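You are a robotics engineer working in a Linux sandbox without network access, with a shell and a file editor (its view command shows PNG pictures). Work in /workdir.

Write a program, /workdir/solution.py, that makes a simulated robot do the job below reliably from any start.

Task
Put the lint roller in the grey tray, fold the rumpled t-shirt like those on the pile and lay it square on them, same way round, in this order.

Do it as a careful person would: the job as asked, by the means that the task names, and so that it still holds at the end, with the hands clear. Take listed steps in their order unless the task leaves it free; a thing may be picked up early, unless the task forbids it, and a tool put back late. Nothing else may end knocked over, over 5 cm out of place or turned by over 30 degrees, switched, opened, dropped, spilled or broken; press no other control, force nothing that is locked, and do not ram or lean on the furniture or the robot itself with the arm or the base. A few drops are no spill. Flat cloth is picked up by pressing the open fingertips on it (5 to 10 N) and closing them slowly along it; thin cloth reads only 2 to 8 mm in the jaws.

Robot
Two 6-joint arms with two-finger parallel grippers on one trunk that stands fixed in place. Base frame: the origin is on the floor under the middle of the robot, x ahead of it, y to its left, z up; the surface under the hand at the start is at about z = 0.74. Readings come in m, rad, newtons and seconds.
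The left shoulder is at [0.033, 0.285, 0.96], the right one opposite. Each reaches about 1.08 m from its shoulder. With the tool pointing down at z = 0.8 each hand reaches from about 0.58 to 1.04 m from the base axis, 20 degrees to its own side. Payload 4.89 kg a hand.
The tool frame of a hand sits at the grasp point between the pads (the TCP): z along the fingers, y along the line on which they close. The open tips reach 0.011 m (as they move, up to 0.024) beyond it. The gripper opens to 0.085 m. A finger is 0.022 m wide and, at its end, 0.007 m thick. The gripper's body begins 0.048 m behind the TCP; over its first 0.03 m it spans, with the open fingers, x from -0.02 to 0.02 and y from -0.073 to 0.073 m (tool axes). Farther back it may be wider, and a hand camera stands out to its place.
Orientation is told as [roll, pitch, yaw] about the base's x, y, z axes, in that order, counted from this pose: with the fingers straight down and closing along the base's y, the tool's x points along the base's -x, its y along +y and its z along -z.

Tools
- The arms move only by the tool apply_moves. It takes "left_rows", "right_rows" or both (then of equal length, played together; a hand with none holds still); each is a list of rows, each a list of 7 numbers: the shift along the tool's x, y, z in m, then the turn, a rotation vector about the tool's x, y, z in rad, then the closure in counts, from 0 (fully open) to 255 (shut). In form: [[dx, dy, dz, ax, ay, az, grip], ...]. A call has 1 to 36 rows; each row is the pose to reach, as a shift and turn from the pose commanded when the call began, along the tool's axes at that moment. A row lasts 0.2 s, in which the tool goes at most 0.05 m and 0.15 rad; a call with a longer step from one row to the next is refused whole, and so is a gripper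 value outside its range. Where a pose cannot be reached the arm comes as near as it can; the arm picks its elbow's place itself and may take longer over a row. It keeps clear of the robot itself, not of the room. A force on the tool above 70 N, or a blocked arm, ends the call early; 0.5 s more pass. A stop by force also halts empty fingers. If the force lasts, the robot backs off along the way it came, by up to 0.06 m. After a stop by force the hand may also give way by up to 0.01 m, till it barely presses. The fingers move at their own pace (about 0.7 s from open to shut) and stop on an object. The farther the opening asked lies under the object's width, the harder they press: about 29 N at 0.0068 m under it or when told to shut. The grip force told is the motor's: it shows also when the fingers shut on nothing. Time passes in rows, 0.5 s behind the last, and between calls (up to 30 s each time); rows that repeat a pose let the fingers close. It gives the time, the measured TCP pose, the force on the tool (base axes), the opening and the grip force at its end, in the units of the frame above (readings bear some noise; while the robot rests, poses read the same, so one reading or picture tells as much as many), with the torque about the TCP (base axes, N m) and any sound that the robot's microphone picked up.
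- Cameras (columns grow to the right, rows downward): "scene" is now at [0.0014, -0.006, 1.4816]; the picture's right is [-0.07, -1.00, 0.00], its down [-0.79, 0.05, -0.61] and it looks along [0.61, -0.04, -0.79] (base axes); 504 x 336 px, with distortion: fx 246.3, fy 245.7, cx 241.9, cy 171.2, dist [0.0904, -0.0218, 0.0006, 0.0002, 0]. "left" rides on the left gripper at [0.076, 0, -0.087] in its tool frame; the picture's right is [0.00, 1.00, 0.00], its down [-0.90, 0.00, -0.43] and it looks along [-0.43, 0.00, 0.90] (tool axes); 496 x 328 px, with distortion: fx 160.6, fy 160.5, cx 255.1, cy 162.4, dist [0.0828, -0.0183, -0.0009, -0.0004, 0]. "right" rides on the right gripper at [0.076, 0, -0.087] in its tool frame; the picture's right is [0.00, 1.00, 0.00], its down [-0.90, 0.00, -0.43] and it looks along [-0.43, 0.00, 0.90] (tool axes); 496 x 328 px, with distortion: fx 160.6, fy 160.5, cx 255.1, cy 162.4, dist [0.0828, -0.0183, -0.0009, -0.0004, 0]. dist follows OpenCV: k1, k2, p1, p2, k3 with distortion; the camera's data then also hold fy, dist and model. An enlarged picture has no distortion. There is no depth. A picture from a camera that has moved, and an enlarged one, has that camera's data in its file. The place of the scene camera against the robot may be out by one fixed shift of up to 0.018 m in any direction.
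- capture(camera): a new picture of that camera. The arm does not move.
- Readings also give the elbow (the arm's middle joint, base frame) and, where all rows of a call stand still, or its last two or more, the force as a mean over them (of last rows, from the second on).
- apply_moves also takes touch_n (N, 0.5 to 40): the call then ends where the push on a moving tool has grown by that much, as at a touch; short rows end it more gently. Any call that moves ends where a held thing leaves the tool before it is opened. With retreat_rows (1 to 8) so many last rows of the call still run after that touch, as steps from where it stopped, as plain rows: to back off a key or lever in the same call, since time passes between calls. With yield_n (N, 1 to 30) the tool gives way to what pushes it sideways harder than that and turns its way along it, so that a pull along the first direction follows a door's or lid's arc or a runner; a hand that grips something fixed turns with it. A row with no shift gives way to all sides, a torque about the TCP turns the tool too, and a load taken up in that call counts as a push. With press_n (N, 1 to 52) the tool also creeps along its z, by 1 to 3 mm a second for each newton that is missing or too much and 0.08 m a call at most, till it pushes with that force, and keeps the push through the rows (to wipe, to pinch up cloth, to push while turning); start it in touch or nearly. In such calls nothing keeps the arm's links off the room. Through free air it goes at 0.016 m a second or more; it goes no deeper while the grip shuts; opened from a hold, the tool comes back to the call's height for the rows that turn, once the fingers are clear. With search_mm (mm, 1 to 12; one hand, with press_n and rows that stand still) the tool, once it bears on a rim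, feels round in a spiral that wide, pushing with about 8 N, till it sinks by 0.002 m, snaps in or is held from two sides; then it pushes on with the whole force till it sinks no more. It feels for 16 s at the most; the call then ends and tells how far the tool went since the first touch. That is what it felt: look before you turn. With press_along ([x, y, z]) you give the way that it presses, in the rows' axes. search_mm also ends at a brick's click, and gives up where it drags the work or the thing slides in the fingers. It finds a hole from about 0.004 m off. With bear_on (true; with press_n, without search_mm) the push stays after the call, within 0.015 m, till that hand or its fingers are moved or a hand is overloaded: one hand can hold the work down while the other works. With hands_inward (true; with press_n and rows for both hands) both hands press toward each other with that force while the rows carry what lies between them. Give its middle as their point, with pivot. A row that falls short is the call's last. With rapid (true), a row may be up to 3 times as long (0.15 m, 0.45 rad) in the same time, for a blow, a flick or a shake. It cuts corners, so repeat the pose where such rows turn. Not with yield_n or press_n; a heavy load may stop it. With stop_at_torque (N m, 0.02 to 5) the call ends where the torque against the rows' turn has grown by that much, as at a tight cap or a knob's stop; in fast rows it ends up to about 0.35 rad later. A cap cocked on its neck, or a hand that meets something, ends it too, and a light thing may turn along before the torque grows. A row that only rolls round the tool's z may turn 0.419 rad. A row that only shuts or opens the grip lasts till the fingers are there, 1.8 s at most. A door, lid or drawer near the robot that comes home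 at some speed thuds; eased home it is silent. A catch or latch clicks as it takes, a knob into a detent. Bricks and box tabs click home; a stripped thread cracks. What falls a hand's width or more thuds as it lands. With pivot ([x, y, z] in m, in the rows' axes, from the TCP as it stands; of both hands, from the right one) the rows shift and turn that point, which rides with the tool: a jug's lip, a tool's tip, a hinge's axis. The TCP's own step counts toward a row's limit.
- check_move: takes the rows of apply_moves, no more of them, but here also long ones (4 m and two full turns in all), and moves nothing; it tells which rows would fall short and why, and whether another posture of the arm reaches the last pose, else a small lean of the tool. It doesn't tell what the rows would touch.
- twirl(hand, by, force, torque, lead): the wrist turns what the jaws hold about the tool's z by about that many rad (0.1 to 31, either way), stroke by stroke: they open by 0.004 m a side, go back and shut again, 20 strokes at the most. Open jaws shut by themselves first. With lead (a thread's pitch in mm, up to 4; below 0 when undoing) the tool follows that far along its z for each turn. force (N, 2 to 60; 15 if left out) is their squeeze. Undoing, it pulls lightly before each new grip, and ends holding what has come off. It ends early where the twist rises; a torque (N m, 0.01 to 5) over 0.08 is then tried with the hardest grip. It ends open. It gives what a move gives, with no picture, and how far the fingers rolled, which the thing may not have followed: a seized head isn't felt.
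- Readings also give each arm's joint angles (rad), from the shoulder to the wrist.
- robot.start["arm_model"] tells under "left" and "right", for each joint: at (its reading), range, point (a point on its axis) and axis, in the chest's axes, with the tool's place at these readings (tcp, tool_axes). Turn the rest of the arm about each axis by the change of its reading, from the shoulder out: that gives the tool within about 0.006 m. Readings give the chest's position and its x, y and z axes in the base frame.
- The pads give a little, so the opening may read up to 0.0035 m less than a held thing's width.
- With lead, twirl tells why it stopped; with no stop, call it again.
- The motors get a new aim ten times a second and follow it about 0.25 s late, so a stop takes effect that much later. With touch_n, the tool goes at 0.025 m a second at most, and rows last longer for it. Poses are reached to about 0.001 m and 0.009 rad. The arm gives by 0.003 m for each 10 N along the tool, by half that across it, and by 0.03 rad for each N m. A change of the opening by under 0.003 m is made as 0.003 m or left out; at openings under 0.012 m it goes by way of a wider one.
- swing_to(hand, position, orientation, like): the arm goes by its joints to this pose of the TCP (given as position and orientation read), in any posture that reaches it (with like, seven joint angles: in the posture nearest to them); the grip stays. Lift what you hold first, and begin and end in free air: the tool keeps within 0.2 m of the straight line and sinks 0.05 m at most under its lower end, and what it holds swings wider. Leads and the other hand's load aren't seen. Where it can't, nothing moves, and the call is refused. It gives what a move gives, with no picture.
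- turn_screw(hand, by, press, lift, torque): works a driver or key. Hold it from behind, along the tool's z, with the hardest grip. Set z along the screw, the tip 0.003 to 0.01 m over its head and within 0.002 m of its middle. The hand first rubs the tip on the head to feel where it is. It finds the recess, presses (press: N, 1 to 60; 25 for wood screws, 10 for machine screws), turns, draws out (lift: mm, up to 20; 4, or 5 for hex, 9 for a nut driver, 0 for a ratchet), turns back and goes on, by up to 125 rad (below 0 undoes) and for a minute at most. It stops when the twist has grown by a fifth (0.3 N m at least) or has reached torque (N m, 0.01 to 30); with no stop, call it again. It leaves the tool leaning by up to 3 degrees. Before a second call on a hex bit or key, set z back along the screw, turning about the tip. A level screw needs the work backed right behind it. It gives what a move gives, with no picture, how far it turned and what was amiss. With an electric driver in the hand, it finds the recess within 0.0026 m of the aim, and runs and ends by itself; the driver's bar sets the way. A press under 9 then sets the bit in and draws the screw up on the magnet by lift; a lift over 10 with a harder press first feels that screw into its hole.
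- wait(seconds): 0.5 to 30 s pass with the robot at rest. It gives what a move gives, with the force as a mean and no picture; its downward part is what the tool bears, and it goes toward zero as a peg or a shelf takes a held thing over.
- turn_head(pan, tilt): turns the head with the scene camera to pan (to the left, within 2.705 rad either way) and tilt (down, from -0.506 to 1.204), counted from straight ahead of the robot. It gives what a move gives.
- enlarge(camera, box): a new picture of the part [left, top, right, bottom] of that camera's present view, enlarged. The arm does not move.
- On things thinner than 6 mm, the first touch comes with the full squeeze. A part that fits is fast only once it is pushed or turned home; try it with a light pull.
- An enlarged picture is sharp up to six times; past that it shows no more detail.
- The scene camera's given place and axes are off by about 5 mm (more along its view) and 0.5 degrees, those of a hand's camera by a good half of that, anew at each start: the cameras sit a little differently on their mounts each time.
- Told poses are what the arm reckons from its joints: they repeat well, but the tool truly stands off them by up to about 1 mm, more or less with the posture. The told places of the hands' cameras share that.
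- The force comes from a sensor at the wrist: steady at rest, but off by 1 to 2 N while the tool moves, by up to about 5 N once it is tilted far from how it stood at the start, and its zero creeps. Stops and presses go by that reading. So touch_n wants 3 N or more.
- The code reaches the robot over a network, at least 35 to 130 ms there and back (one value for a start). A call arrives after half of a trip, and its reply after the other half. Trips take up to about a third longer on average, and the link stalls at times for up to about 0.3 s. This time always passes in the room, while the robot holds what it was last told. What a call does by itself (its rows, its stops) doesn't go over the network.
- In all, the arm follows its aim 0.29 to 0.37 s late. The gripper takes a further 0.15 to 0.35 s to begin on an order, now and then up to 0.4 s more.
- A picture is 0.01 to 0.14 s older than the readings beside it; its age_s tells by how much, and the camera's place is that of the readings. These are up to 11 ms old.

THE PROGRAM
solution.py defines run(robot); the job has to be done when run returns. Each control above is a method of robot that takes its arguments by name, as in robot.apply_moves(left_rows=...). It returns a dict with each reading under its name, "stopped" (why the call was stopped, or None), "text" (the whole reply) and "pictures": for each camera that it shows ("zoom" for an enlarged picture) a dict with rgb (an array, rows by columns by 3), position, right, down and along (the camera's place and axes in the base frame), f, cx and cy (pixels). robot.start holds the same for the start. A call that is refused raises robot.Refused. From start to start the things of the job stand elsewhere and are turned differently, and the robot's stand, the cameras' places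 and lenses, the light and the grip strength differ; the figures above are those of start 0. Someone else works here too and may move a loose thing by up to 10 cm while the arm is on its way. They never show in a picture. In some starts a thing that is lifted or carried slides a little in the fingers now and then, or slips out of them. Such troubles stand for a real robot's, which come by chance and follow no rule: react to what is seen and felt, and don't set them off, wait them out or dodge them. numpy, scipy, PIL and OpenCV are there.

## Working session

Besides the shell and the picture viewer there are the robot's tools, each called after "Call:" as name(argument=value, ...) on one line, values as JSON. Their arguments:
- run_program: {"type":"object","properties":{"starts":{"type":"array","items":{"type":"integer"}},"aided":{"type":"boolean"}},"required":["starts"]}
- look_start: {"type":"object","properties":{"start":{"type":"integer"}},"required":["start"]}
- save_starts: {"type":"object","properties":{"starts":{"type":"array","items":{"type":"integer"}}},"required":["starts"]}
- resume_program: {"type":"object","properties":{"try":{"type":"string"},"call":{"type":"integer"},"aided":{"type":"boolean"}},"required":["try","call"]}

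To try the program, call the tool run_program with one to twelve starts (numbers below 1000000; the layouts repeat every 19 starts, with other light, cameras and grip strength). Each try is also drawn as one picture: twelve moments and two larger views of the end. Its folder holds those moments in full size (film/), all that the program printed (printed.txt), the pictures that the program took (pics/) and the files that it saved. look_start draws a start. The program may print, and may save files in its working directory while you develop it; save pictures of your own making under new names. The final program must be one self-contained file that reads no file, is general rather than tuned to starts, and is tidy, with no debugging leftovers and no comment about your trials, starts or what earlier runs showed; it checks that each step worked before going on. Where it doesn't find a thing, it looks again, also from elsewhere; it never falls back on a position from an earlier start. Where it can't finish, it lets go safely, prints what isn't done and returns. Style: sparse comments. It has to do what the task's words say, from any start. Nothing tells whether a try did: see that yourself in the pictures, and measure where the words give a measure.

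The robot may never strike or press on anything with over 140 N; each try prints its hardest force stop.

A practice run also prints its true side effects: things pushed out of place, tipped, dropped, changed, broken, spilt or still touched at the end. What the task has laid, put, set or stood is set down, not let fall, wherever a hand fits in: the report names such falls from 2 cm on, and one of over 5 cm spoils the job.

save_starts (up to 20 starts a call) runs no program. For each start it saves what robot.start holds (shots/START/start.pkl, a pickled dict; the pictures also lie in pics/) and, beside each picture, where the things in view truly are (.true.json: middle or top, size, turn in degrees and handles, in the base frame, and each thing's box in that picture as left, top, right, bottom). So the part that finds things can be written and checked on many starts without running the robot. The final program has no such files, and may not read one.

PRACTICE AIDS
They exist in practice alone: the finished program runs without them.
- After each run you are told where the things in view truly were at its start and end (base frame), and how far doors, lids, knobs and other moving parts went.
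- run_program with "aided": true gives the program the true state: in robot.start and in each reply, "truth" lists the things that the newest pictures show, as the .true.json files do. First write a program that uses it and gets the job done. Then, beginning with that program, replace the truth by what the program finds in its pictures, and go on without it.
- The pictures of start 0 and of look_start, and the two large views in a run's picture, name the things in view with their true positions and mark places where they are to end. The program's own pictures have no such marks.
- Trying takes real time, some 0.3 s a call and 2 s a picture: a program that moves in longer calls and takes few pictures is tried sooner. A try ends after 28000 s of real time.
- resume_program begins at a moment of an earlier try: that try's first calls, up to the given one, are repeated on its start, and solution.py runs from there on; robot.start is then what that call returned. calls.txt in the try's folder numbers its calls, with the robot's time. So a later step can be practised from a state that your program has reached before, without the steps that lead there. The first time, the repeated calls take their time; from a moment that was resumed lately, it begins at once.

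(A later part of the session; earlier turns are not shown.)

```bash
cd /workdir && cat src/d_find.py
```

```text
WOOD_TINT, CLOTH_TINT = -0.31, 0.26


def colour_cast(pictures):
    """How far a camera's tints are off, judged by the wooden top."""
    values = np.concatenate([tint(p['rgb'])[~p['hidden'] & (p['rgb'].max(2) > 70)] for p in pictures])
    values = values[values < -0.2]
    if len(values) < 2000:
        return 0.0
    counts, edges = np.histogram(values, np.arange(-0.5, -0.245, 0.005))
    return float(edges[np.argmax(ndimage.gaussian_filter1d(np.float32(counts), 3))] - WOOD_TINT)


class Map:
    """One or more pictures laid on a level plane; each cell is taken from the steepest view of it."""

    def __init__(self, grid, pictures, z):
        self.grid, self.z = grid, z
        self.rgb = np.zeros(grid.shape + (3,), np.uint8)
        self.tint = np.zeros(grid.shape, np.float32)
        best = np.full(grid.shape, np.inf, np.float32)
        for picture in pictures:
            rgb, seen = grid.view(picture, z)
            x, y, height = picture['position'] - at((0, 0), z)
            cost = np.float32(np.hypot(grid.xy[..., 0] - x, grid.xy[..., 1] - y) / height + picture['doubt'])
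            take = seen & (cost < best)
            best[take] = cost[take]
            self.rgb[take] = rgb[take]
            self.tint[take] = (tint(rgb) - picture['cast'])[take]
        self.seen = np.isfinite(best)
        self.wood = self.seen & (self.tint < -0.225)
        self.blue = self.seen & (self.tint > 0.12)

    def cloth(self, within=True):
        """Blue parts out to their true edges, with prints and dark folds filled in."""
        grid = self.grid
        core = grid.morph(self.blue & within, cv2.MORPH_OPEN, 0.004)
        mask = grid.morph(core, cv2.MORPH_DILATE, 0.008) & self.seen & (self.tint > -0.06) & within
        return ndimage.binary_fill_holes(mask)


class Box:
    """A rectangle on a plane; its length runs along the heading yaw."""

    def __init__(self, centre, length, width, yaw):
        self.centre, self.length, self.width, self.yaw = np.array(centre, float), length, width, yaw

    @classmethod
    def around(cls, points):
        centre, (a, b), angle = cv2.minAreaRect(np.float32(points))
        yaw = np.radians(angle) + (0 if a >= b else np.pi / 2)
        return cls(centre, max(a, b), min(a, b), wrap(yaw, np.pi))

    def place(self, ahead, left):
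        return self.centre + ahead * along(self.yaw) + left * across(along(self.yaw))

    def local(self, points):
        return (np.asarray(points) - self.centre) @ np.array([along(self.yaw), across(along(self.yaw))]).T

    def corners(self, margin=0.0):
        a, b = self.length / 2 + margin, self.width / 2 + margin
        return np.array([self.place(a, b), self.place(a, -b), self.place(-a, -b), self.place(-a, b)])


def find_table(top):
    """Near, far, right and left bounds of the wooden top."""
    grid = top.grid
    parts = grid.blobs(grid.morph(top.wood, cv2.MORPH_OPEN, 0.012), 0.03)
    if not parts:
        return None
    wood = np.any(parts, 0)
    rows = np.flatnonzero(wood.sum(1) * grid.cell > 0.3)
    columns = np.flatnonzero(wood.sum(0) * grid.cell > 0.15)
    if not len(rows) or not len(columns):
        return None
    (near, right), (far, left) = grid.places([[columns[0], rows[0]], [columns[-1], rows[-1]]])
    return near, far, right, left


def grey_things(top, table):
    grid = top.grid
    cloth = grid.morph(top.cloth(), cv2.MORPH_DILATE, 0.006)
    mask = top.seen & (top.tint > -0.17) & ~cloth & table
    return grid.blobs(ndimage.binary_fill_holes(grid.morph(mask, cv2.MORPH_OPEN, 0.005)), 0.003)


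def whole(top, mask):
    """Nothing of the thing can be hidden or out of the picture."""
    return bool(top.seen[top.grid.morph(mask, cv2.MORPH_DILATE, 0.008)].all())


def find_tray(top, table):
    for mask in grey_things(top, table):
        box = Box.around(top.grid.outline(mask))
        if 0.24 < box.length < 0.4 and 0.09 < box.width < 0.2 and whole(top, mask):
            return box
    return None


def find_roller(top, table):
    """A box whose heading points from the handle to the roll."""
    grid = top.grid
    for mask in grey_things(top, table):
        points = grid.xy[mask].astype(float)
        middle = points.mean(0)
        axis = np.linalg.svd(points - middle, full_matrices=False)[2][0]
        for _ in range(2):
            s = (points - middle) @ axis
            low, high = s.min(), s.max()
            ends = [points[abs(s - low - part * (high - low)) < 0.02] for part in (0.2, 0.75)]
            if min(map(len, ends)) == 0:
                break
            if len(ends[0]) > len(ends[1]):
                axis = -axis
        else:
            handle, roll = (end.mean(0) for end in ends)
            width = len(ends[1]) * grid.cell ** 2 / 0.04
            if 0.17 < high - low < 0.28 and 0.035 < width < 0.08 and whole(top, mask):
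                axis = unit(roll - handle)
                s = (points - handle) @ axis
                return Box(handle + axis * (s.min() + s.max()) / 2, np.ptp(s), width, heading(axis))
    return None


def fit_box(points, yaw):
    """The rectangle that the middle parts of an outline's four sides follow."""
    box = Box.around(points)
    if abs(wrap(box.yaw - yaw, np.pi)) > np.pi / 4:
        box = Box(box.centre, box.width, box.length, box.yaw + np.pi / 2)
    box.yaw = yaw + wrap(box.yaw - yaw, np.pi)
    for _ in range(3):
        a, b = box.local(points).T
        sides = [(a, b, abs(b) < 0.42 * box.width, 1), (b, a, abs(a) < 0.42 * box.length, -1)]
        edges, turns = [], []
        for depth, run, middle, sense in sides:
            for sign in (1, -1):
                on = middle & (sign * depth > 0)
                if on.sum() < 10:
                    return box
                edges.append(np.mean(depth[on]))
                turns.append((-sense * np.polyfit(run[on], depth[on], 1)[0], np.ptp(run[on]) ** 3))
        turn = np.average([t for t, _ in turns], weights=[w for _, w in turns])
        box = Box(box.place((edges[0] + edges[1]) / 2, (edges[2] + edges[3]) / 2),
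                  edges[0] - edges[1], edges[2] - edges[3], box.yaw + turn)
    return box


def agreed_cloth(grid, pictures, z, within):
    """Cloth is where every picture that shows a place shows cloth there; this undoes most parallax."""
    tops = [Map(grid, [picture], z) for picture in pictures]
    cloth = [top.cloth(within) for top in tops]
    return np.any(cloth, 0) & ~np.any([top.seen & ~c for top, c in zip(tops, cloth)], 0)


def find_pile(grid, cloth):
    """The piece of cloth with the squarest outline."""
    found = []
    for mask in grid.blobs(cloth, 0.06):
        box = Box.around(grid.outline(mask))
        found.append((grid.area(mask) / (box.length * box.width), mask))
    if not found:
        return None
    fullness, mask = max(found, key=lambda item: item[0])
    return mask if fullness > 0.8 else None


def find_roll(top, within):
    """The roller's white roll alone, for where it lies on something else."""
    grid = top.grid
    neutral = top.seen & (abs(top.tint) < 0.14) & within
    if grid.area(neutral) < 0.003:
        return None
    light = top.rgb.min(2)
    peak = np.percentile(light[neutral], 100 * (1 - 0.001 / grid.area(neutral)))
    for part in (0.72, 0.78, 0.84, 0.9):
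        for mask in grid.blobs(grid.morph(neutral & (light > part * peak), cv2.MORPH_OPEN, 0.011), 0.0025):
            box = Box.around(grid.outline(mask))
            if 0.085 < box.length < 0.135 and 0.03 < box.width < 0.068:
                return box
    return None


# The shirt seen from the middle between its collar's tips: places as (ahead, left).
SHIRT_LENGTH, SHIRT_WIDTH = 0.66, 0.49
TOP_EDGE = np.array([(-0.017, 0.0), (-0.013, 0.04), (0.0, 0.072), (-0.015, 0.095), (-0.029, 0.13), (-0.07, 0.21), (-0.16, 0.36)])
CUFF_END = (-0.274, 0.283)


def top_edge(left):
    return np.interp(np.abs(left), TOP_EDGE[:, 1], TOP_EDGE[:, 0])


def top_part(start, end):
    left = np.linspace(start, end, 45)
    return np.stack([top_edge(left), left], 1)


class Shirt:
    """What a map shows of the loose shirt."""

    def __init__(self, top, mask):
        self.grid, self.mask = top.grid, mask
        self.outline = self.grid.outline(mask)
        self.points = self.grid.xy[mask].astype(float)
        self.centre = self.points.mean(0)
        self.depth = self.grid.cell * np.where(mask, ndimage.distance_transform_edt(mask) - 0.5,
                                               0.5 - ndimage.distance_transform_edt(~mask))
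        letters = (self.depth > 0.012) & top.seen & (top.tint < 0.1)
        letters &= top.rgb[..., 0] > 1.6 * np.median(top.rgb[..., 0][mask])
        self.print_area = self.grid.area(letters)
        self.printed = self.print_area > 0.002
        self.print_at = self.grid.xy[letters].mean(0) if self.printed else None

    def inside(self, points):
        """How far within the outline these places lie."""
        cells = (np.asarray(points) - self.grid.low) / self.grid.cell
        return ndimage.map_coordinates(self.depth, np.moveaxis(cells, -1, 0), order=1, mode='nearest')

    def fit(self, shape, yaws):
        """Lay a piece of the shirt's edge, given as (ahead, left), along the outline at about one of these headings.

        Returns the shirt's frame and how far the edge misses the outline."""
        def places(centre, yaw):
            ahead = np.stack([np.cos(yaw), np.sin(yaw)], -1)[..., None, :]
            return centre[..., None, :] + shape[:, :1] * ahead + shape[:, 1:] * ahead[..., ::-1] * (-1, 1)
        yaw = np.tile(yaws, (len(self.outline[::2]), 1))
        centre = self.outline[::2, None] - places(np.zeros(2), yaw)[..., len(shape) // 2, :]
        rough = np.mean(abs(self.inside(places(centre, yaw))), -1)
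        seeds = np.argwhere(rough == ndimage.minimum_filter(rough, (7, 5)))
        fits = [optimize.least_squares(lambda pose: self.inside(places(pose[:2], pose[2])), [*centre[i, j], yaw[i, j]],
                                       loss='soft_l1', f_scale=0.003, x_scale=(1, 1, 8), max_nfev=25)
                for i, j in sorted(seeds, key=lambda seed: rough[tuple(seed)])[:6]]
        best = min(fits, key=lambda fit: fit.cost)
        self.miss = np.sqrt(np.mean(best.fun ** 2)) #D
        return Box(best.x[:2], 0, 0, wrap(best.x[2])), np.sqrt(np.mean(best.fun ** 2))

    def collar(self):
        """The shirt's frame, by the collar or else by the shoulder and sleeve on the robot's side; None if neither shows."""
        frame, miss = self.fit(top_part(-0.14, 0.14), np.arange(-np.pi, np.pi, 0.08))
        shoulder = np.vstack([top_part(0.03, 0.34), np.linspace(TOP_EDGE[-1], CUFF_END, 9)[1:-2]])
        for side in (1, -1) if miss > 0.003 else ():
            other, other_miss = self.fit(shoulder * (1, side), side * np.arange(0.9, 2.8, 0.06))
            if other_miss < miss:
                frame, miss = other if norm(other.centre - frame.centre) > 0.03 else frame, other_miss
        self.miss = miss #D
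        return frame if miss < 0.0055 else None

    def cover(self, frame, near):
        """The part of the spread-out body that the cloth fills, as far as that lies beyond the table's near edge."""
        places = np.array([frame.place(ahead, left) for ahead in np.linspace(-0.09, 0.02 - SHIRT_LENGTH, 20)
                           for left in np.linspace(-0.47, 0.47, 16) * SHIRT_WIDTH])
        seen = places[:, 0] > near + 0.01
        return float(np.mean(self.inside(places[seen]) > 0)) if seen.mean() > 0.6 else 0.0

    def edge(self, start, way):
        """Where a line from a place within leaves the cloth."""
        steps = np.arange(0, 0.7, 0.001)
        out = np.flatnonzero(self.inside(start + steps[:, None] * way) < 0)
        return start + steps[out[0] if len(out) else -1] * way

    def back_edge(self, collar):
        """The collar's frame set square to the edge opposite, how far off that is, and how uneven."""
        lefts = np.linspace(-0.13, 0.13, 14)
        aheads = collar.local([self.edge(collar.place(-0.15, left), -along(collar.yaw)) for left in lefts])[:, 0]
        slope, ahead = np.polyfit(lefts, aheads, 1)
        return Box(collar.centre, 0, 0, collar.yaw - np.arctan(slope)), -ahead, np.std(aheads - slope * lefts)

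    def folded(self, yaw):
        """The box of a folded shirt that lies about along that heading, out to the collar's tips; else None."""
        box = fit_box(self.outline, yaw)
        collar, miss = self.fit(top_part(-0.1, 0.1), box.yaw + np.array([-0.08, 0, 0.08, np.pi - 0.08, np.pi, np.pi + 0.08]))
        if miss > 0.008 or not 0.2 < box.width < 0.4 or abs(wrap(box.yaw - collar.yaw, np.pi)) > 0.35:
            return None
        box.yaw = collar.yaw + wrap(box.yaw - collar.yaw, np.pi)
        (front, self.collar_left), back = box.local(collar.centre), -box.length / 2
        return Box(box.place((front + back) / 2, 0), front - back, box.width, box.yaw)

    def sides(self, box, stations):
        """How far the cloth reaches to the left and to the right of the box's axis at these places along it."""
        left = across(along(box.yaw))
        return np.array([[box.local(self.edge(box.place(ahead, 0), way * left))[1] for ahead in stations] for way in (1, -1)])

    def proud(self, box):
        """How far the cloth sticks out of that box."""
        return float((abs(box.local(self.outline)) - (box.length / 2, box.width / 2)).max())

    def sharpest_tip(self, free):
        """The end of the cloth that stands out most, those toward the robot and well within the free part first."""
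        body = self.grid.morph(self.mask, cv2.MORPH_OPEN, 0.03)
        cells = tuple(np.int32(np.round((self.outline - self.grid.low) / self.grid.cell)).T)
        beyond = self.grid.cell * ndimage.distance_transform_edt(~body)[cells] if body.any() else 0
        room = np.minimum(self.grid.cell * ndimage.distance_transform_edt(free)[cells], 0.04)
        offset = self.outline - self.centre
        return self.outline[np.argmax(beyond + 3 * room + 0.15 * np.linalg.norm(offset, axis=1) - 0.15 * offset[:, 0])]

    def inward(self, tip):
        return unit(self.points[np.linalg.norm(self.points - tip, axis=1) < 0.05].mean(0) - tip)
```

```bash
cd /workdir && cat src/e_job.py
```

```text
# ---------------------------------------------------------------- the table and its rigid things

ROLL, BALANCE, ROLL_MIDDLE = 0.0255, 0.035, 0.055
TRAY_FLOOR, TRAY_RIM = 0.004, 0.028


class Bench:
    """Looking at the table; moving the roller, the tray and the pile."""

    def __init__(self, robot):
        self.robot = robot
        self.hands = Hands(robot)
        self.go = self.hands.go
        self.z = 0.74
        self.cast = {}
        self.roller_yaw = 0.0
        self.dice = np.random.default_rng(0)
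        self.first = [self.label(camera, robot.start['pictures'][camera]) for camera in HANDS + ('scene',)]

    def label(self, camera, picture):
        picture = dict(picture, rgb=np.ascontiguousarray(picture['rgb'], np.uint8),
                       position=np.array(picture['position'], float), doubt=float(camera == 'scene'))
        picture['hidden'] = robot_mask(picture, self.hands)
        if camera not in self.cast:
            self.cast[camera] = colour_cast([picture])
        picture['cast'] = self.cast[camera]
        return picture

    def picture(self, camera):
        return self.label(camera, self.robot.capture(camera=camera)['pictures'][camera])

    def enlarged(self, camera, picture, points):
        """A sharper picture of the part of the view that holds these points."""
        height, width = picture['rgb'].shape[:2]
        uv = project(picture, points)
        low = np.clip(uv.min(0) - 3, 0, (width - 30, height - 20))
        high = np.clip(uv.max(0) + 3, low + (30, 20), (width, height))
        reply = self.robot.enlarge(camera=camera, box=[int(v) for v in (*low, *high)])
        return self.label(camera, reply['pictures']['zoom'])

    def over(self, h, xy, height):
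        """A goal from which the hand's camera has that place in the clear part of its view."""
        arm = self.hands.arm[h]
        x, y = max(xy[0], 0.36), xy[1]
        for _ in range(40):
            for lean in np.arange(0, 0.36, 0.05):
                p = np.array([x - 0.9 * height * np.tan(lean), y, self.z + height])
                if arm.reaches(p, tool(0, lean), 0.025):
                    return Goal(p, tool(0, lean), OPEN)
            x, y = (x, y) + 0.02 * unit(arm.base[:2] - (x, y))
        raise Trouble(f'the {h} hand cannot look at {np.round(xy, 2)}')

    def rest(self, h):
        """A place out of the other hand's way."""
        y = max(self.table[3] - 0.1, 0.45) if h == 'left' else min(self.table[2] + 0.15, -0.45)
        return self.over(h, (0.45, y), 0.4)

    def on_table(self, grid, margin=0.012):
        near, far, right, left = self.table
        return grid.fill([(near + margin, right + margin), (far - margin, right + margin),
                          (far - margin, left - margin), (near + margin, left - margin)])

    def survey(self):
        room = Grid((0.1, -1.3), (1.5, 1.3), 0.006)
        self.table = find_table(Map(room, self.first, self.z))
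        for pan in (0.0, 0.6, -0.6):
            if self.table is None:
                self.robot.turn_head(pan=pan, tilt=0.85)
                self.table = find_table(Map(room, [self.picture('scene')], self.z))
        if self.table is None:
            raise Trouble('the table is not in sight')
        near, far, right, left = self.table
        for shift in (0.0, 0.1, -0.08):
            self.go(Leg(left=self.over('left', (near + 0.24 + shift, left - 0.3), 0.44),
                        right=self.over('right', (near + 0.3 + shift, right + 0.33), 0.46), pace=FAST))
            self.cast = {'scene': self.cast['scene']}
            pictures = [self.picture(h) for h in HANDS]
            seen = find_table(Map(room, pictures, self.z))
            if seen is None:
                continue
            self.table = (seen[0], far, seen[2], seen[3])
            self.grid = Grid((seen[0] - 0.15, seen[2] - 0.03), (far, seen[3] + 0.03), 0.003)
            top = Map(self.grid, pictures, self.z + 0.03)
            table = self.on_table(self.grid)
            self.tray, pile = find_tray(top, table), find_pile(self.grid, top.cloth(table))
            save('survey', top.rgb) #D
            if self.tray is not None and pile is not None:
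                self.pile = Box.around(self.grid.outline(pile))
                return
        raise Trouble('the tray or the pile is not in sight')

    def feel_pile(self):
        """The pile's height, by a light touch."""
        hands, spot, opening = self.hands, self.pile.place(-0.1, 0), 0.04
        self.go(Leg(right=Goal(at(spot, self.z + 0.16), tool(), opening), pace=FAST),
                Leg(right=Goal(at(spot, self.z + 0.1))))
        if not self.go(Leg(right=Goal(at(spot, self.z + 0.03)), pace=0.0025), touch_n=4):
            raise Trouble('the pile was not felt')
        p, R = hands.pose('right')
        self.pile_z = p[2] - fingertip_depth(R, opening)
        self.go(Leg(right=Goal(at(spot, self.z + 0.2)), pace=FAST))

    def see_pile(self, z, views, bound=np.inf):
        """The cloth at the pile's place and right of that bound, on the plane at height z; views are (ahead, left, height)."""
        pile, pictures = self.pile, []
        for ahead, left, height in views:
            self.go(Leg(right=self.over('right', pile.place(ahead, left), height), pace=FAST))
            pictures.append(self.enlarged('right', self.picture('right'), [at(c, z) for c in pile.corners(0.11)]))
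        grid = Grid(pile.centre - 0.35, pile.centre + 0.35, 0.002)
        top = Map(grid, pictures, z)
        save('pile', top.rgb) #D
        within = grid.fill(pile.corners(0.11)) & self.on_table(grid, -0.02) & (grid.xy[..., 1] < bound - 0.016)
        mask = find_pile(grid, agreed_cloth(grid, pictures, z, within))
        return Shirt(top, mask) if mask is not None and whole(top, mask) else None

    def measure_pile(self, z, bound=np.inf):
        """Find the outline of the pile's top, which is at about that height."""
        for view in ((0.01, 0, 0.42), (-0.04, 0.12, 0.5), (0.07, -0.06, 0.5)):
            seen = self.see_pile(z - 0.004, [view], bound)
            box = seen and seen.folded(self.pile.yaw)
            if box is not None:
                self.pile = box
                note('pile', box.centre, box.length, box.width, np.degrees(box.yaw), z, seen.printed and box.local(seen.print_at), 1e4 * seen.print_area, true_pile()) #D
                return seen
        raise Trouble('the pile is not in sight')

    def pushing_pose(self, ends, yaw, way):
        """Orientation, opening and height with which both fingers push the lowest shirt between these places."""
        arm = self.hands.arm['right']
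        for tilt in np.arange(0, 0.61, 0.03):
            R = rotation(-tilt * at(across(along(yaw)), 0)) @ tool(yaw + way * np.pi / 2)
            opening = min(OPEN, STEP / max(np.sin(tilt), 0.01))
            z = self.z + 0.003 + fingertip_depth(R, opening)
            if all(arm.reaches(at(xy, z + dz), R) for xy in ends for dz in (0, 0.06)):
                return R, opening, z
        raise Trouble('the side of the pile is out of reach')

    def push_pile(self, goal, z, bound=np.inf):
        """Push the pile sideways toward that box with the flats of the fingers, then look at it."""
        pile = self.pile
        yaw = pile.yaw + np.clip(wrap(goal.yaw - pile.yaw), -0.2, 0.2)
        ahead = along(yaw)
        sideways = (goal.centre - pile.centre) @ across(ahead)
        way, distance = np.sign(sideways), abs(sideways)
        normal = way * across(ahead)
        drift = np.clip((goal.centre - pile.centre) @ ahead / distance, -DRIFT, DRIFT)
        contact = pile.place(0.008 - SHARE * drift * pile.width, -way * pile.width / 2)
        path = normal + drift * ahead
        begin = contact - 0.045 * normal
        R, opening, level = self.pushing_pose([begin, contact + distance * path], yaw, way)
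        if R[2, 2] > -0.999:
            distance = min(distance, 0.1)
        end = contact + distance * path - 0.014 * normal
        note('push', distance, drift, np.arccos(-R[2, 2]), opening) #D
        self.go(Leg(left=self.rest('left'), right=Goal(at(begin, level + 0.14), R, opening), pace=FAST),
                Leg(right=Goal(at(begin, level + 0.05))))
        if self.go(Leg(right=Goal(at(begin, level))), touch_n=6):
            end = begin
        else:
            self.go(Leg(right=Goal(at(contact - 0.014 * normal, level)), pace=0.012), Leg(right=Goal(at(end, level)), pace=0.018))
            self.pile = Box(pile.centre + distance * path, pile.length, pile.width, yaw)
        self.go(Leg(right=Goal(at(end - 0.03 * normal, level + 0.01))), Leg(right=Goal(at(end - 0.04 * normal, level + 0.15))))
        self.measure_pile(z, bound)

    def bring_pile(self, goal, z):
        """A push drifts only so far lengthwise, so a lengthwise error is taken out in a zigzag."""
        for _ in range(8):
            ahead, left = goal.local(self.pile.centre)
            if abs(left) < 0.018 and abs(ahead) < 0.03:
                return
            zigzag = abs(ahead) > 0.025 + DRIFT * abs(left) and left < 0.03
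            self.push_pile(Box(goal.place(ahead / 2, 0.12), 0, 0, goal.yaw) if zigzag else goal, z)
        if norm(self.pile.centre - goal.centre) > 0.04:
            raise Trouble('the pile does not come to its place')

    def search(self, finder, z, near):
        """Look for a thing from where the hands are, then from other places."""
        x, y = near
        for offset in (None, (0.0, 0.42), (0.1, 0.5), (-0.1, 0.36), (0.22, 0.45)):
            if offset is not None:
                middle = np.clip(y, self.table[2] + 0.4, self.table[3] - 0.3)
                self.go(Leg({h: self.over(h, (x + offset[0], middle + 0.22 * SIDE[h]), offset[1]) for h in HANDS}, FAST))
            pictures = [self.picture(h) for h in HANDS]
            pictures.sort(key=lambda picture: norm(picture['position'][:2] - near))
            for views in ([pictures[0]], [pictures[1]], pictures):
                found = finder(Map(self.grid, views, z), self.on_table(self.grid, 0.004))
                if found is not None:
                    return found
        return None

    def see_tray(self):
        """Look at the tray from above. Returns the roller if that lies in it or on it."""
        self.go(Leg(left=self.over('left', self.tray.place(0.01, 0), 0.32), pace=FAST))
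        top = Map(self.grid, [self.picture('left')], self.z + TRAY_RIM)
        save('tray', top.rgb) #D
        tray = find_tray(top, self.on_table(self.grid, 0.004)) or self.search(find_tray, self.z + TRAY_RIM, self.tray.centre)
        roll = find_roll(top, self.grid.fill((tray or self.tray).corners(0.08)))
        if tray is None and roll is None:
            raise Trouble('the tray is not in sight')
        if tray is not None and (roll is None or tray.length < self.tray.length + 0.015):
            self.tray = tray
        note('tray', tray and (tray.centre, tray.length, tray.width, np.degrees(tray.yaw)), roll and (roll.centre, roll.length, roll.width, np.degrees(roll.yaw))) #D
        return roll and self.with_handle(roll, top)

    def with_handle(self, roll, top):
        """The whole roller of a roll: its handle lies on the side with no wood or cloth, else as it last lay."""
        def grey(yaw):
            handle = Box(roll.centre - 0.11 * along(yaw), 0.08, 0.016, yaw)
            cells = top.grid.fill(handle.corners()) & top.seen
            return np.mean(abs(top.tint[cells]) < 0.14) if cells.any() else 0.5
        yaw = self.roller_yaw + wrap(roll.yaw - self.roller_yaw, np.pi)
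        if grey(yaw + np.pi) > grey(yaw) + 0.3:
            yaw += np.pi
        return Box(roll.centre - ROLL_MIDDLE * along(yaw), 0.216, roll.width, yaw)

    def in_tray(self, roller):
        ends = self.tray.local([roller.place(way * roller.length / 2, 0) for way in (1, -1)])
        return bool(np.all(abs(ends) < (self.tray.length / 2 - 0.004, self.tray.width / 2 - 0.015)))

    def roller_anywhere(self, top, table):
        roller = find_roller(top, table)
        roll = None if roller else find_roll(top, table)
        return roller or (roll and self.with_handle(roll, top))

    def roller_plan(self, roller):
        """The hand, grip and laying pose with the least lean."""
        grip = at(roller.place(BALANCE, 0), self.z + ROLL + 0.002)
        options = []
        for h, arm in self.hands.arm.items():
            for lean, flip, ahead in itertools.product(np.arange(-0.6, 0.61, 0.05), (0, np.pi), (0, np.pi)):
                yaw, turn = wrap(roller.yaw + flip), wrap(self.tray.yaw + ahead - roller.yaw)
                if abs(yaw) > 2.2 or abs(yaw + turn) > 2.9:
                    continue
                spot = at(self.tray.centre + BALANCE * along(roller.yaw + turn), grip[2] + TRAY_FLOOR)
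                options.append((abs(lean) + 0.2 * abs(turn) + 0.1 * abs(yaw), h, tool(yaw, lean), spot, tool(yaw + turn, lean), turn))
        for _, h, R, spot, laid, turn in sorted(options, key=lambda option: option[0]):
            if all(self.hands.arm[h].reaches(p + dz * UP, pose) for p, pose in ((grip, R), (spot, laid)) for dz in (0, 0.12)):
                return h, grip, R, spot, laid, roller.yaw + turn
        raise Trouble('the lint roller is out of reach')

    def carry_roller(self, roller):
        """One try at taking the roller and laying it in the tray."""
        hands = self.hands
        h, grip, R, spot, laid, yaw = self.roller_plan(roller)
        opening = 0.068 if norm(roller.centre - self.tray.centre) < 0.15 else OPEN
        self.roller_yaw = roller.yaw
        self.go(Leg({h: Goal(grip + 0.16 * UP, R, opening), OTHER[h]: self.rest(OTHER[h])}, FAST))
        try:
            self.go(Leg({h: Goal(grip + 0.06 * UP)}))
            top = Map(self.grid, [self.picture(h)], self.z + ROLL)
            roll = self.grid.fill(Box(roller.place(ROLL_MIDDLE, 0), 0.085, 0.03, roller.yaw).corners()) & top.seen
            if roll.any() and np.mean(abs(top.tint[roll]) < 0.14) < 0.7:
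                raise Trouble('the lint roller is no longer there')
            self.go(Leg({h: Goal(grip)}, 0.005), touch_n=6)
            self.go(Leg({h: Goal(opening=SHUT)}))
            note('roller gap', hands.gap(h), hands.p[h]) #D
            if abs(hands.gap(h) - 2 * ROLL) > 0.008:
                raise Trouble('the fingers are not on the roll')
            above = self.z + 0.15
            self.go(Leg({h: Goal(at(grip, above))}, 0.03), Leg({h: Goal(at(spot, above), laid)}), Leg({h: Goal(spot + 0.035 * UP)}, 0.03))
            self.roller_yaw = yaw
            self.go(Leg({h: Goal(spot - 0.003 * UP)}, 0.004), touch_n=4)
        finally:
            self.go(Leg({h: Goal(opening=0.066)}), Leg({h: Goal(at(hands.p[h], self.z + 0.2))}))
        if h == 'right':
            self.go(Leg(right=self.rest(h), pace=FAST))

    def stow_roller(self):
        roller = self.see_tray()
        near = (self.tray.centre + 2 * self.pile.centre) / 3
        for _ in range(7):
            if roller is not None and self.in_tray(roller):
                return
            roller = roller or self.search(self.roller_anywhere, self.z + ROLL, near)
            if roller is None:
                raise Trouble('the lint roller is not in sight')
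            note('roller', roller.centre, np.degrees(roller.yaw)) #D
            near = roller.centre
            try:
                self.carry_roller(roller)
            except Trouble as trouble:
                print('Trying the lint roller again:', trouble)
                note('TROUBLE', trouble) #D
                self.go(Leg(right=self.over('right', (near[0], min(near[1], self.tray.centre[1] - 0.4)), 0.42),
                            left=self.rest('left'), pace=FAST))
            roller = self.see_tray()
        if roller is None or not self.in_tray(roller):
            raise Trouble('the lint roller is not in the tray')

    def slide_tray(self, goal):
        """Take the tray by its left wall, beside the roller's handle, and slide it to that place."""
        hands = self.hands
        for _ in range(3):
            shift = goal - self.tray.centre
            if norm(shift) < 0.025:
                return
            grip = at(self.tray.place(-0.03 * np.cos(self.roller_yaw - self.tray.yaw), self.tray.width / 2 - 0.004), self.z + 0.036)
            R = self.hands.arm['left'].lean_to_reach(grip + at(shift, 0), tool(self.tray.yaw), 0.5)
            if R is None:
                break
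            self.go(Leg(left=Goal(grip + 0.09 * UP, R, 0.03), pace=FAST), Leg(left=Goal(grip + 0.025 * UP)))
            if not self.go(Leg(left=Goal(grip), pace=0.005), touch_n=6):
                self.go(Leg(left=Goal(opening=SHUT)))
                note('tray gap', hands.gap('left')) #D
                if 0.0015 < hands.gap('left') < 0.01:
                    self.go(Leg(left=Goal(grip + at(shift, 0)), pace=0.02))
                    self.tray.centre = self.tray.centre + shift
            self.go(Leg(left=Goal(opening=0.025)), Leg(left=Goal(hands.p['left'] + 0.12 * UP)))
            self.see_tray()
        if norm(goal - self.tray.centre) > 0.04:
            raise Trouble('the tray does not slide to its place')
```

```bash
cd /workdir && cat src/f_cloth.py
```

```text
# ---------------------------------------------------------------- handling cloth

INWARD = {'left': -np.pi / 2, 'right': np.pi / 2}
THIN, DOUBLE = 0.0034, 0.007


class ClothHands(Bench):
    """Ways to take, hang and lay cloth."""

    def stances(self, h, xy, yaw, z, play):
        """Poses whose shut fingertips touch that place, the most upright and least turned first."""
        arm = self.hands.arm[h]
        outward = wrap(heading(xy - arm.base[:2]) - yaw, np.pi)
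        turns = np.linspace(0, np.clip(outward, -play, play), 1 + int(min(abs(outward), play) / 0.1))
        for turn, lean in sorted(itertools.product(turns, np.arange(-14, 15) * 0.05), key=lambda t: 2 * abs(t[0]) + abs(t[1])):
            R = tool(yaw + turn, lean)
            p = at(xy - 0.008 * R[:2, 2], z + fingertip_depth(R, SHUT))
            if arm.reaches(p, R) and arm.reaches(p + 0.08 * UP, R):
                yield 2 * abs(turn) + abs(lean), p, R

    def stand(self, grips, z, play):
        """A pose for each grip, such that the arms keep clear of each other."""
        hands = self.hands
        options = [list(itertools.islice(self.stances(h, xy, yaw, z, play), 24)) for h, (xy, yaw) in grips.items()]
        for choice in sorted(itertools.product(*options), key=lambda choice: sum(option[0] for option in choice)):
            poses = {h: option[1:] for h, option in zip(grips, choice)}
            if all(hands.clearance({h: (poses[h][0] + dz * UP, poses[h][1]) if h in poses else (hands.p[h], hands.R[h])
                                    for h in HANDS}) > 0.003 for dz in (0, 0.08)):
                return poses
        raise OutOfReach('the shirt cannot be reached there')

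    def pinch(self, grips, opening, span=0.05, play=0.3, z=None, heap=False):
        """Press on the cloth and gather it. The jaws stop short of shut: a full squeeze knots the layers."""
        hands = self.hands
        poses = self.stand(grips, self.z if z is None else z, play)
        raised = {h: 0.4 * (opening - THIN) for h in grips}

        def pressing(width, up=0.0):
            rise = tip_length(width) - tip_length(SHUT) + up
            return {h: Goal(p + (rise + raised[h]) * UP, opening=width) for h, (p, _) in poses.items()}
        self.go(Leg({h: Goal(p + (0.17 if heap else 0.08) * UP, R, span) for h, (p, R) in poses.items()}, FAST))
        idle = {h: hands.force(h)[2] for h in grips}
        if heap:
            self.go(Leg(pressing(span, 0.05)))
            self.go(Leg(pressing(span), 0.005), touch_n=9)
            raised = {h: raised[h] + hands.p[h][2] - pressing(span)[h].p[2] for h in grips}
        else:
            self.go(Leg(pressing(span, 0.02)), Leg(pressing(span), 0.008))
        for again in (True, True, False):
            push = {h: hands.force(h)[2] - idle[h] for h in grips}
            raised = {h: max(raised[h] + 0.00035 * np.clip(push[h] - 8, -6, 25), -0.006) for h in grips}
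            if min(push.values()) > 4.5 or not again:
                break
            self.go(Leg(pressing(span)))
        widths = np.linspace(span, opening, 1 + int(round((span - opening) / 0.009)))[1:]
        self.go(*[Leg(pressing(width)) for width in widths[:-1]], Leg(pressing(opening, 0.0015)),
                Leg(pressing(opening, 0.005)))
        note('pinch', {h: (grips[h][0], push[h], 1000 * raised[h], 1000 * hands.gap(h), hands.squeeze(h), hands.force(h)[2] - idle[h]) for h in grips}) #D
        for lift in (0.012, 0.04):
            self.tighten(grips)
            self.go(Leg({h: Goal(hands.p[h] + lift * UP) for h in grips}, 0.02))
        self.tighten(grips)
        self.check_hold(*grips)

    def tighten(self, which):
        hands = self.hands
        for _ in range(2):
            loose = {h: min(hands.opening[h], hands.gap(h)) - 0.0033 for h in which if hands.squeeze(h) < 5}
            loose = {h: Goal(opening=max(opening, SHUT)) for h, opening in loose.items() if opening > -0.0003}
            if not loose:
                return
            self.go(Leg(loose))
            note('tightened', {h: (1000 * hands.opening[h], 1000 * hands.gap(h), hands.squeeze(h)) for h in loose}) #D

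    def check_hold(self, *which):
        note('hold', {h: (1000 * self.hands.gap(h), self.hands.squeeze(h)) for h in which}) #D
        for h in which:
            if not self.hands.holds(h):
                raise Trouble(f'the {h} hand does not hold the shirt')

    def at_tip(self, h, tip, inward, inset=0.018):
        """A grip just inside a tip of the outline that closes across the tip, the open fingers clear of pile and tray."""
        spot, middle = tip + inset * inward, 0.5 * INWARD[h]
        for box in (self.pile, self.tray):
            ahead, left = box.local(spot)
            if abs(ahead) < box.length / 2 + 0.02:
                spot = box.place(ahead, np.sign(left) * max(abs(left), box.width / 2 + 0.042))
        return spot, middle + wrap(heading(inward) - middle, np.pi)

    def ends_of(self, line, turn=INWARD, ahead=0.0):
        """Grips at both ends of a line that runs across its heading."""
        ends = {h: line.place(ahead, SIDE[h] * line.width / 2) for h in HANDS}
        return {h: (xy, self.hands.arm[h].within_roll(xy, line.yaw + turn[h])) for h, xy in ends.items()}

    def abreast(self, line, ahead, height, pace=0.048, turn=INWARD):
        """Both hands side by side, the line's width apart, at that place along its heading."""
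        goals = {}
        for h, (xy, yaw) in self.ends_of(line, turn, ahead).items():
            p, R = at(xy, self.z + height), tool(yaw)
            leaning = self.hands.arm[h].lean_to_reach(p, R)
            goals[h] = Goal(p if leaning is None else p - tip_length(SHUT) * (leaning - R)[:, 2], R)
        return Leg(goals, pace)

    def lean_for(self, *legs):
        """The most that a hand must lean at the ends of these legs; infinite where no lean will do."""
        leans = []
        for leg in legs:
            try:
                poses = self.hands.posture({h: (goal.p, goal.R) for h, goal in leg.goals.items()}, {})
            except Trouble:
                return np.inf
            if self.hands.clearance(poses) < 0:
                return np.inf
            leans += [np.arccos(min(-R[2, 2], 1)) for _, R in poses.values()]
        return max(leans)

    def swing(self, line, to, height, turn=INWARD):
        """Legs that carry and turn the line between the hands to another place."""
        steps = max(2, int(abs(to.yaw - line.yaw) / 0.3))
        return [self.abreast(Box(line.centre + u * (to.centre - line.centre), 0, to.width, line.yaw + u * (to.yaw - line.yaw)),
                             0, height, turn=turn) for u in np.arange(1, steps + 1) / steps]

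    def tauten(self, line, ahead, height, tension, most):
        """Draw the hands apart till the cloth between them pulls with that force."""
        hands = self.hands

        def pull():
            return (hands.force('right') - hands.force('left'))[:2] @ across(along(line.yaw)) / 2
        self.go(self.abreast(line, ahead, height))
        self.check_hold(*HANDS)
        slack, felt = pull(), 0.0
        while line.width < most:
            line.width += 0.026 if felt < 0.5 else np.clip((tension - felt) / 90, 0.008, 0.025)
            self.go(self.abreast(line, ahead, height))
            felt = pull() - slack
            note('taut', line.width, felt, hands.squeeze('left'), hands.squeeze('right')) #D
            if felt > tension - 0.3:
                return
        raise Trouble('the shirt does not come taut between the hands')

    def let_go(self, way, stroke=0.045):
        """Open a little and stroke the held edge down flat."""
        p, step = dict(self.hands.p), at(way, 0)
        self.go(Leg({h: Goal(p[h] + 0.012 * step + 0.002 * UP, opening=0.03) for h in HANDS}, rows=3),
                Leg({h: Goal(p[h] + stroke * step + 0.004 * UP) for h in HANDS}, 0.02),
                Leg({h: Goal(p[h] + 0.7 * stroke * step + 0.1 * UP) for h in HANDS}))

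    def room(self):
        """The right and left bounds of the free part of the table."""
        return self.pile.corners()[:, 1].max(), self.tray.corners()[:, 1].min()

    def centred(self, right, left):
        """The y nearest to the robot's middle that leaves that much room on either side."""
        low, high = self.room()
        return np.clip(0.0, low + right, high - left) if low + right < high - left else (low + right + high - left) / 2

    def free_part(self):
        grid = self.grid
        return self.on_table(grid, 0.002) & ~grid.fill(self.pile.corners(0.016)) & ~grid.fill(self.tray.corners())

    def see_shirt(self, pictures):
        top = Map(self.grid, pictures, self.z + 0.006)
        save('top', top.rgb) #D
        note('truth', true_shirt() and (true_shirt()['own_corners'], true_shirt()['neck'], true_shirt()['lies_open'], true_shirt()['top_z'])) #D
        parts = self.grid.blobs(agreed_cloth(self.grid, pictures, top.z, self.free_part()), 0.004)
        return Shirt(top, ndimage.binary_fill_holes(parts[0])) if parts else None

    def look(self, place):
        """The shirt as the free hands' cameras see it from above; None if it is not on the free part of the table."""
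        near, (right, left) = self.table[0], self.room()
        for x, y in (place, (near + 0.3, right + 0.05), (near + 0.3, left - 0.2)):
            goals = {h: self.over(h, (min(x, 0.8), y + 0.21 * SIDE[h]), 0.42) for h in HANDS}
            self.go(Leg({h: Goal(goal.p, tool(INWARD[h]), OPEN) for h, goal in goals.items()}, FAST))
            pictures = [self.picture(h) for h in HANDS]
            seen = find_table(Map(self.grid, pictures, self.z))
            if seen is not None and seen[0] < near:
                self.table = (seen[0], *self.table[1:])
            shirt = self.see_shirt(pictures)
            if shirt is not None:
                return shirt
        return None

    def take_up(self, shirt):
        """One hand takes the shirt by an end, or off the pile if it is not seen beside that. Returns the hand."""
        if shirt is None:
            spot, z = self.pile.place(self.dice.uniform(-0.1, 0.05), self.dice.uniform(0.04, 0.11)), self.pile_z
            grips = {h: (spot, 0.0) for h in HANDS}
        else:
            spot, z = shirt.sharpest_tip(self.free_part()), self.z
            grips = {h: self.at_tip(h, spot, shirt.inward(spot), self.dice.uniform(0.014, 0.028)) for h in HANDS}
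        effort = {h: next(self.stances(h, *grips[h], z, 1.6), [np.inf])[0] + self.dice.uniform(0, 0.4) for h in HANDS}
        h = min(HANDS, key=effort.get)
        self.go(Leg({OTHER[h]: self.rest(OTHER[h])}, FAST))
        self.pinch({h: grips[h]}, 0.0045, play=1.6, z=z, heap=True)
        return h

    def hang(self, h, y):
        """Raise this hand till the shirt hangs free, as near to that y as it reaches."""
        arm, near = self.hands.arm[h], self.table[0]
        p = np.array([max(near + 0.2, 0.55), y, self.z + 0.84])
        while arm.lean_to_reach(p, tool()) is None and abs(p[1] - arm.base[1]) > 0.01:
            p[:2] = max(p[0] - 0.012, near + 0.12), p[1] + 0.01 * np.sign(arm.base[1] - p[1])
        self.go(Leg({h: Goal(at(self.hands.p[h], max(self.hands.p[h][2], self.z + 0.3)))}),
                Leg({h: Goal(p, tool()), OTHER[h]: self.rest(OTHER[h])}), Leg({h: Goal()}, rows=2))
        self.check_hold(h)
        return p[:2]

    def take_lowest(self, h):
        """Hang the shirt from this hand, trail its lower end on the table and take that with the other."""
        other, hands = OTHER[h], self.hands
        right, left = self.room()
        x, y = self.hang(h, max(right + 0.12, -0.12) if h == 'left' else min(max(right + 0.42, 0.1), left - 0.12))
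        note('hang', hands.p[h], true_shirt() and (true_shirt()['own_corners'], true_shirt()['neck'])) #D
        trail = np.clip(left + 0.03 - y, 0.3, 0.44) if h == 'left' else 0.44
        view = self.over(other, (x + 0.03, y - (0.44 - trail) / 2 * SIDE[h]), 0.33)
        self.go(Leg({h: Goal((max(x, self.table[0] + 0.2), y + trail * SIDE[h], self.z + 0.8 - 0.76 * trail)), other: view}))
        for attempt in range(3):
            self.check_hold(h)
            shirt = self.see_shirt([self.picture(other)])
            ends = [] if shirt is None else shirt.outline[(hands.p[h][1] - shirt.outline[:, 1]) * SIDE[h] > 0.1]
            if len(ends):
                tip = ends[np.argmax(np.linalg.norm(ends - hands.p[h][:2], axis=1))]
                try:
                    return self.pinch({other: self.at_tip(other, tip, shirt.inward(tip), 0.018 + 0.008 * attempt)}, THIN, play=1.6)
                except Trouble as trouble:
                    print('Trying the lower end again:', trouble)
                    note('TROUBLE', trouble) #D
            self.go(Leg({other: Goal(hands.p[other] + 0.03 * UP, opening=0.05)}),
                    Leg({h: Goal(hands.p[h] - 0.05 * UP), other: view}))
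        raise Trouble('the lower end of the shirt could not be taken')

    def put_down(self, h):
        """This hand lays its end down and lets go, while the other holds on."""
        other, hands = OTHER[h], self.hands
        right, left = self.room()
        x = max(self.table[0] + 0.18, min(hands.p[h][0], 0.7))
        y = np.clip(hands.p[other][1] + 0.35 * SIDE[h], right + 0.1, left - 0.1)
        aside = (x, y - 0.35 * SIDE[h], np.clip(hands.p[other][2], self.z + 0.12, self.z + 0.3))
        self.go(Leg({h: Goal((x, y, self.z + 0.1)), other: Goal(aside)}), Leg({h: Goal(opening=0.05)}, rows=2),
                Leg({h: Goal((x, y + 0.05 * SIDE[h], self.z + 0.25))}))

    def stretch(self, y, yaw, length, slack, depth, tension, overhang=-0.06):
        """Hold the shirt taut between the hands. Returns the line at which they are to lay it, as far off as they reach."""
        hands = self.hands
        near, far = self.table[:2]
        line = Box((min(near + depth + 0.16, far - 0.14), y), 0, length, yaw)
        while line.centre[0] > near and self.lean_for(self.abreast(line, 0.045, 0.045)) > (
                0.3 if line.centre[0] > near + depth - overhang else 0.9):
            line.centre[0] -= 0.01
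        most, line.width = length + 0.14, length - slack
        self.go(Leg({h: Goal(at(hands.p[h], max(hands.p[h][2], self.z + 0.22))) for h in HANDS}))
        self.tauten(line, max(self.run_up(line, depth), near + 0.08 - line.centre[0]), depth + 0.1, tension, most)
        self.picture('scene') #D
        return line

    def run_up(self, line, depth):
        """How far before the line the drag begins."""
        return max(-depth - 0.16, (0.33 + line.width / 2 * abs(np.sin(line.yaw)) - line.centre[0]) / np.cos(line.yaw))

    def lay_out(self, line, depth, tension):
        """Drag the taut shirt away from the robot onto the table and let go."""
        legs = [self.abreast(line, self.run_up(line, depth), depth + 0.03), self.abreast(line, -0.14, 0.1),
                self.abreast(line, 0, 0.055, 0.03)]
        line.width -= 0.01 * tension + 0.01
        self.go(*legs, self.abreast(line, 0, 0.042))
        self.check_hold(*HANDS)
        self.let_go(along(line.yaw))

    def lay_aside(self, h):
        """Lay the shirt that this hand holds in a heap on the free part of the table."""
        y = self.centred(0.3, 0.2)
        x = self.hang(h, y)[0]
        x = max(x, self.table[0] + 0.2)
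        self.go(Leg({h: Goal((x, y, self.z + 0.62))}), Leg({h: Goal((x + 0.1, y, self.z + 0.12))}))

    def keep_hold(self):
        """After a mishap: one hand at most holds on, and only where the shirt is in the air. Returns that hand."""
        hands = self.hands
        holding = [h for h in HANDS if hands.holds(h)]
        self.go(Leg({h: Goal(hands.p[h] + 0.03 * UP, opening=None if h in holding else 0.05) for h in HANDS}))
        if not any(hands.p[h][2] > self.z + 0.16 or hands.p[h][1] < self.room()[0] for h in holding):
            if holding:
                self.go(Leg({h: Goal(at(hands.p[h], self.z + 0.045)) for h in holding}))
            self.open_up()
            return None
        h = max(holding, key=lambda h: hands.p[h][2])
        self.go(Leg({OTHER[h]: Goal(opening=0.05)}), Leg({OTHER[h]: Goal(at(hands.p[OTHER[h]], max(hands.p[OTHER[h]][2], self.z + 0.25)))}),
                Leg({OTHER[h]: self.rest(OTHER[h])}))
        return h if hands.holds(h) else None

    def put_all_down(self):
        """Whatever is still held is laid on the free part of the table; the hands end open and raised."""
        h = self.keep_hold()
        if h is not None:
            self.lay_aside(h)
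        self.open_up()

    def open_up(self):
        hands = self.hands
        self.go(Leg({h: Goal(opening=0.05) for h in HANDS}),
                Leg({h: Goal(at(hands.p[h], max(hands.p[h][2], self.z + 0.25))) for h in HANDS}))
```

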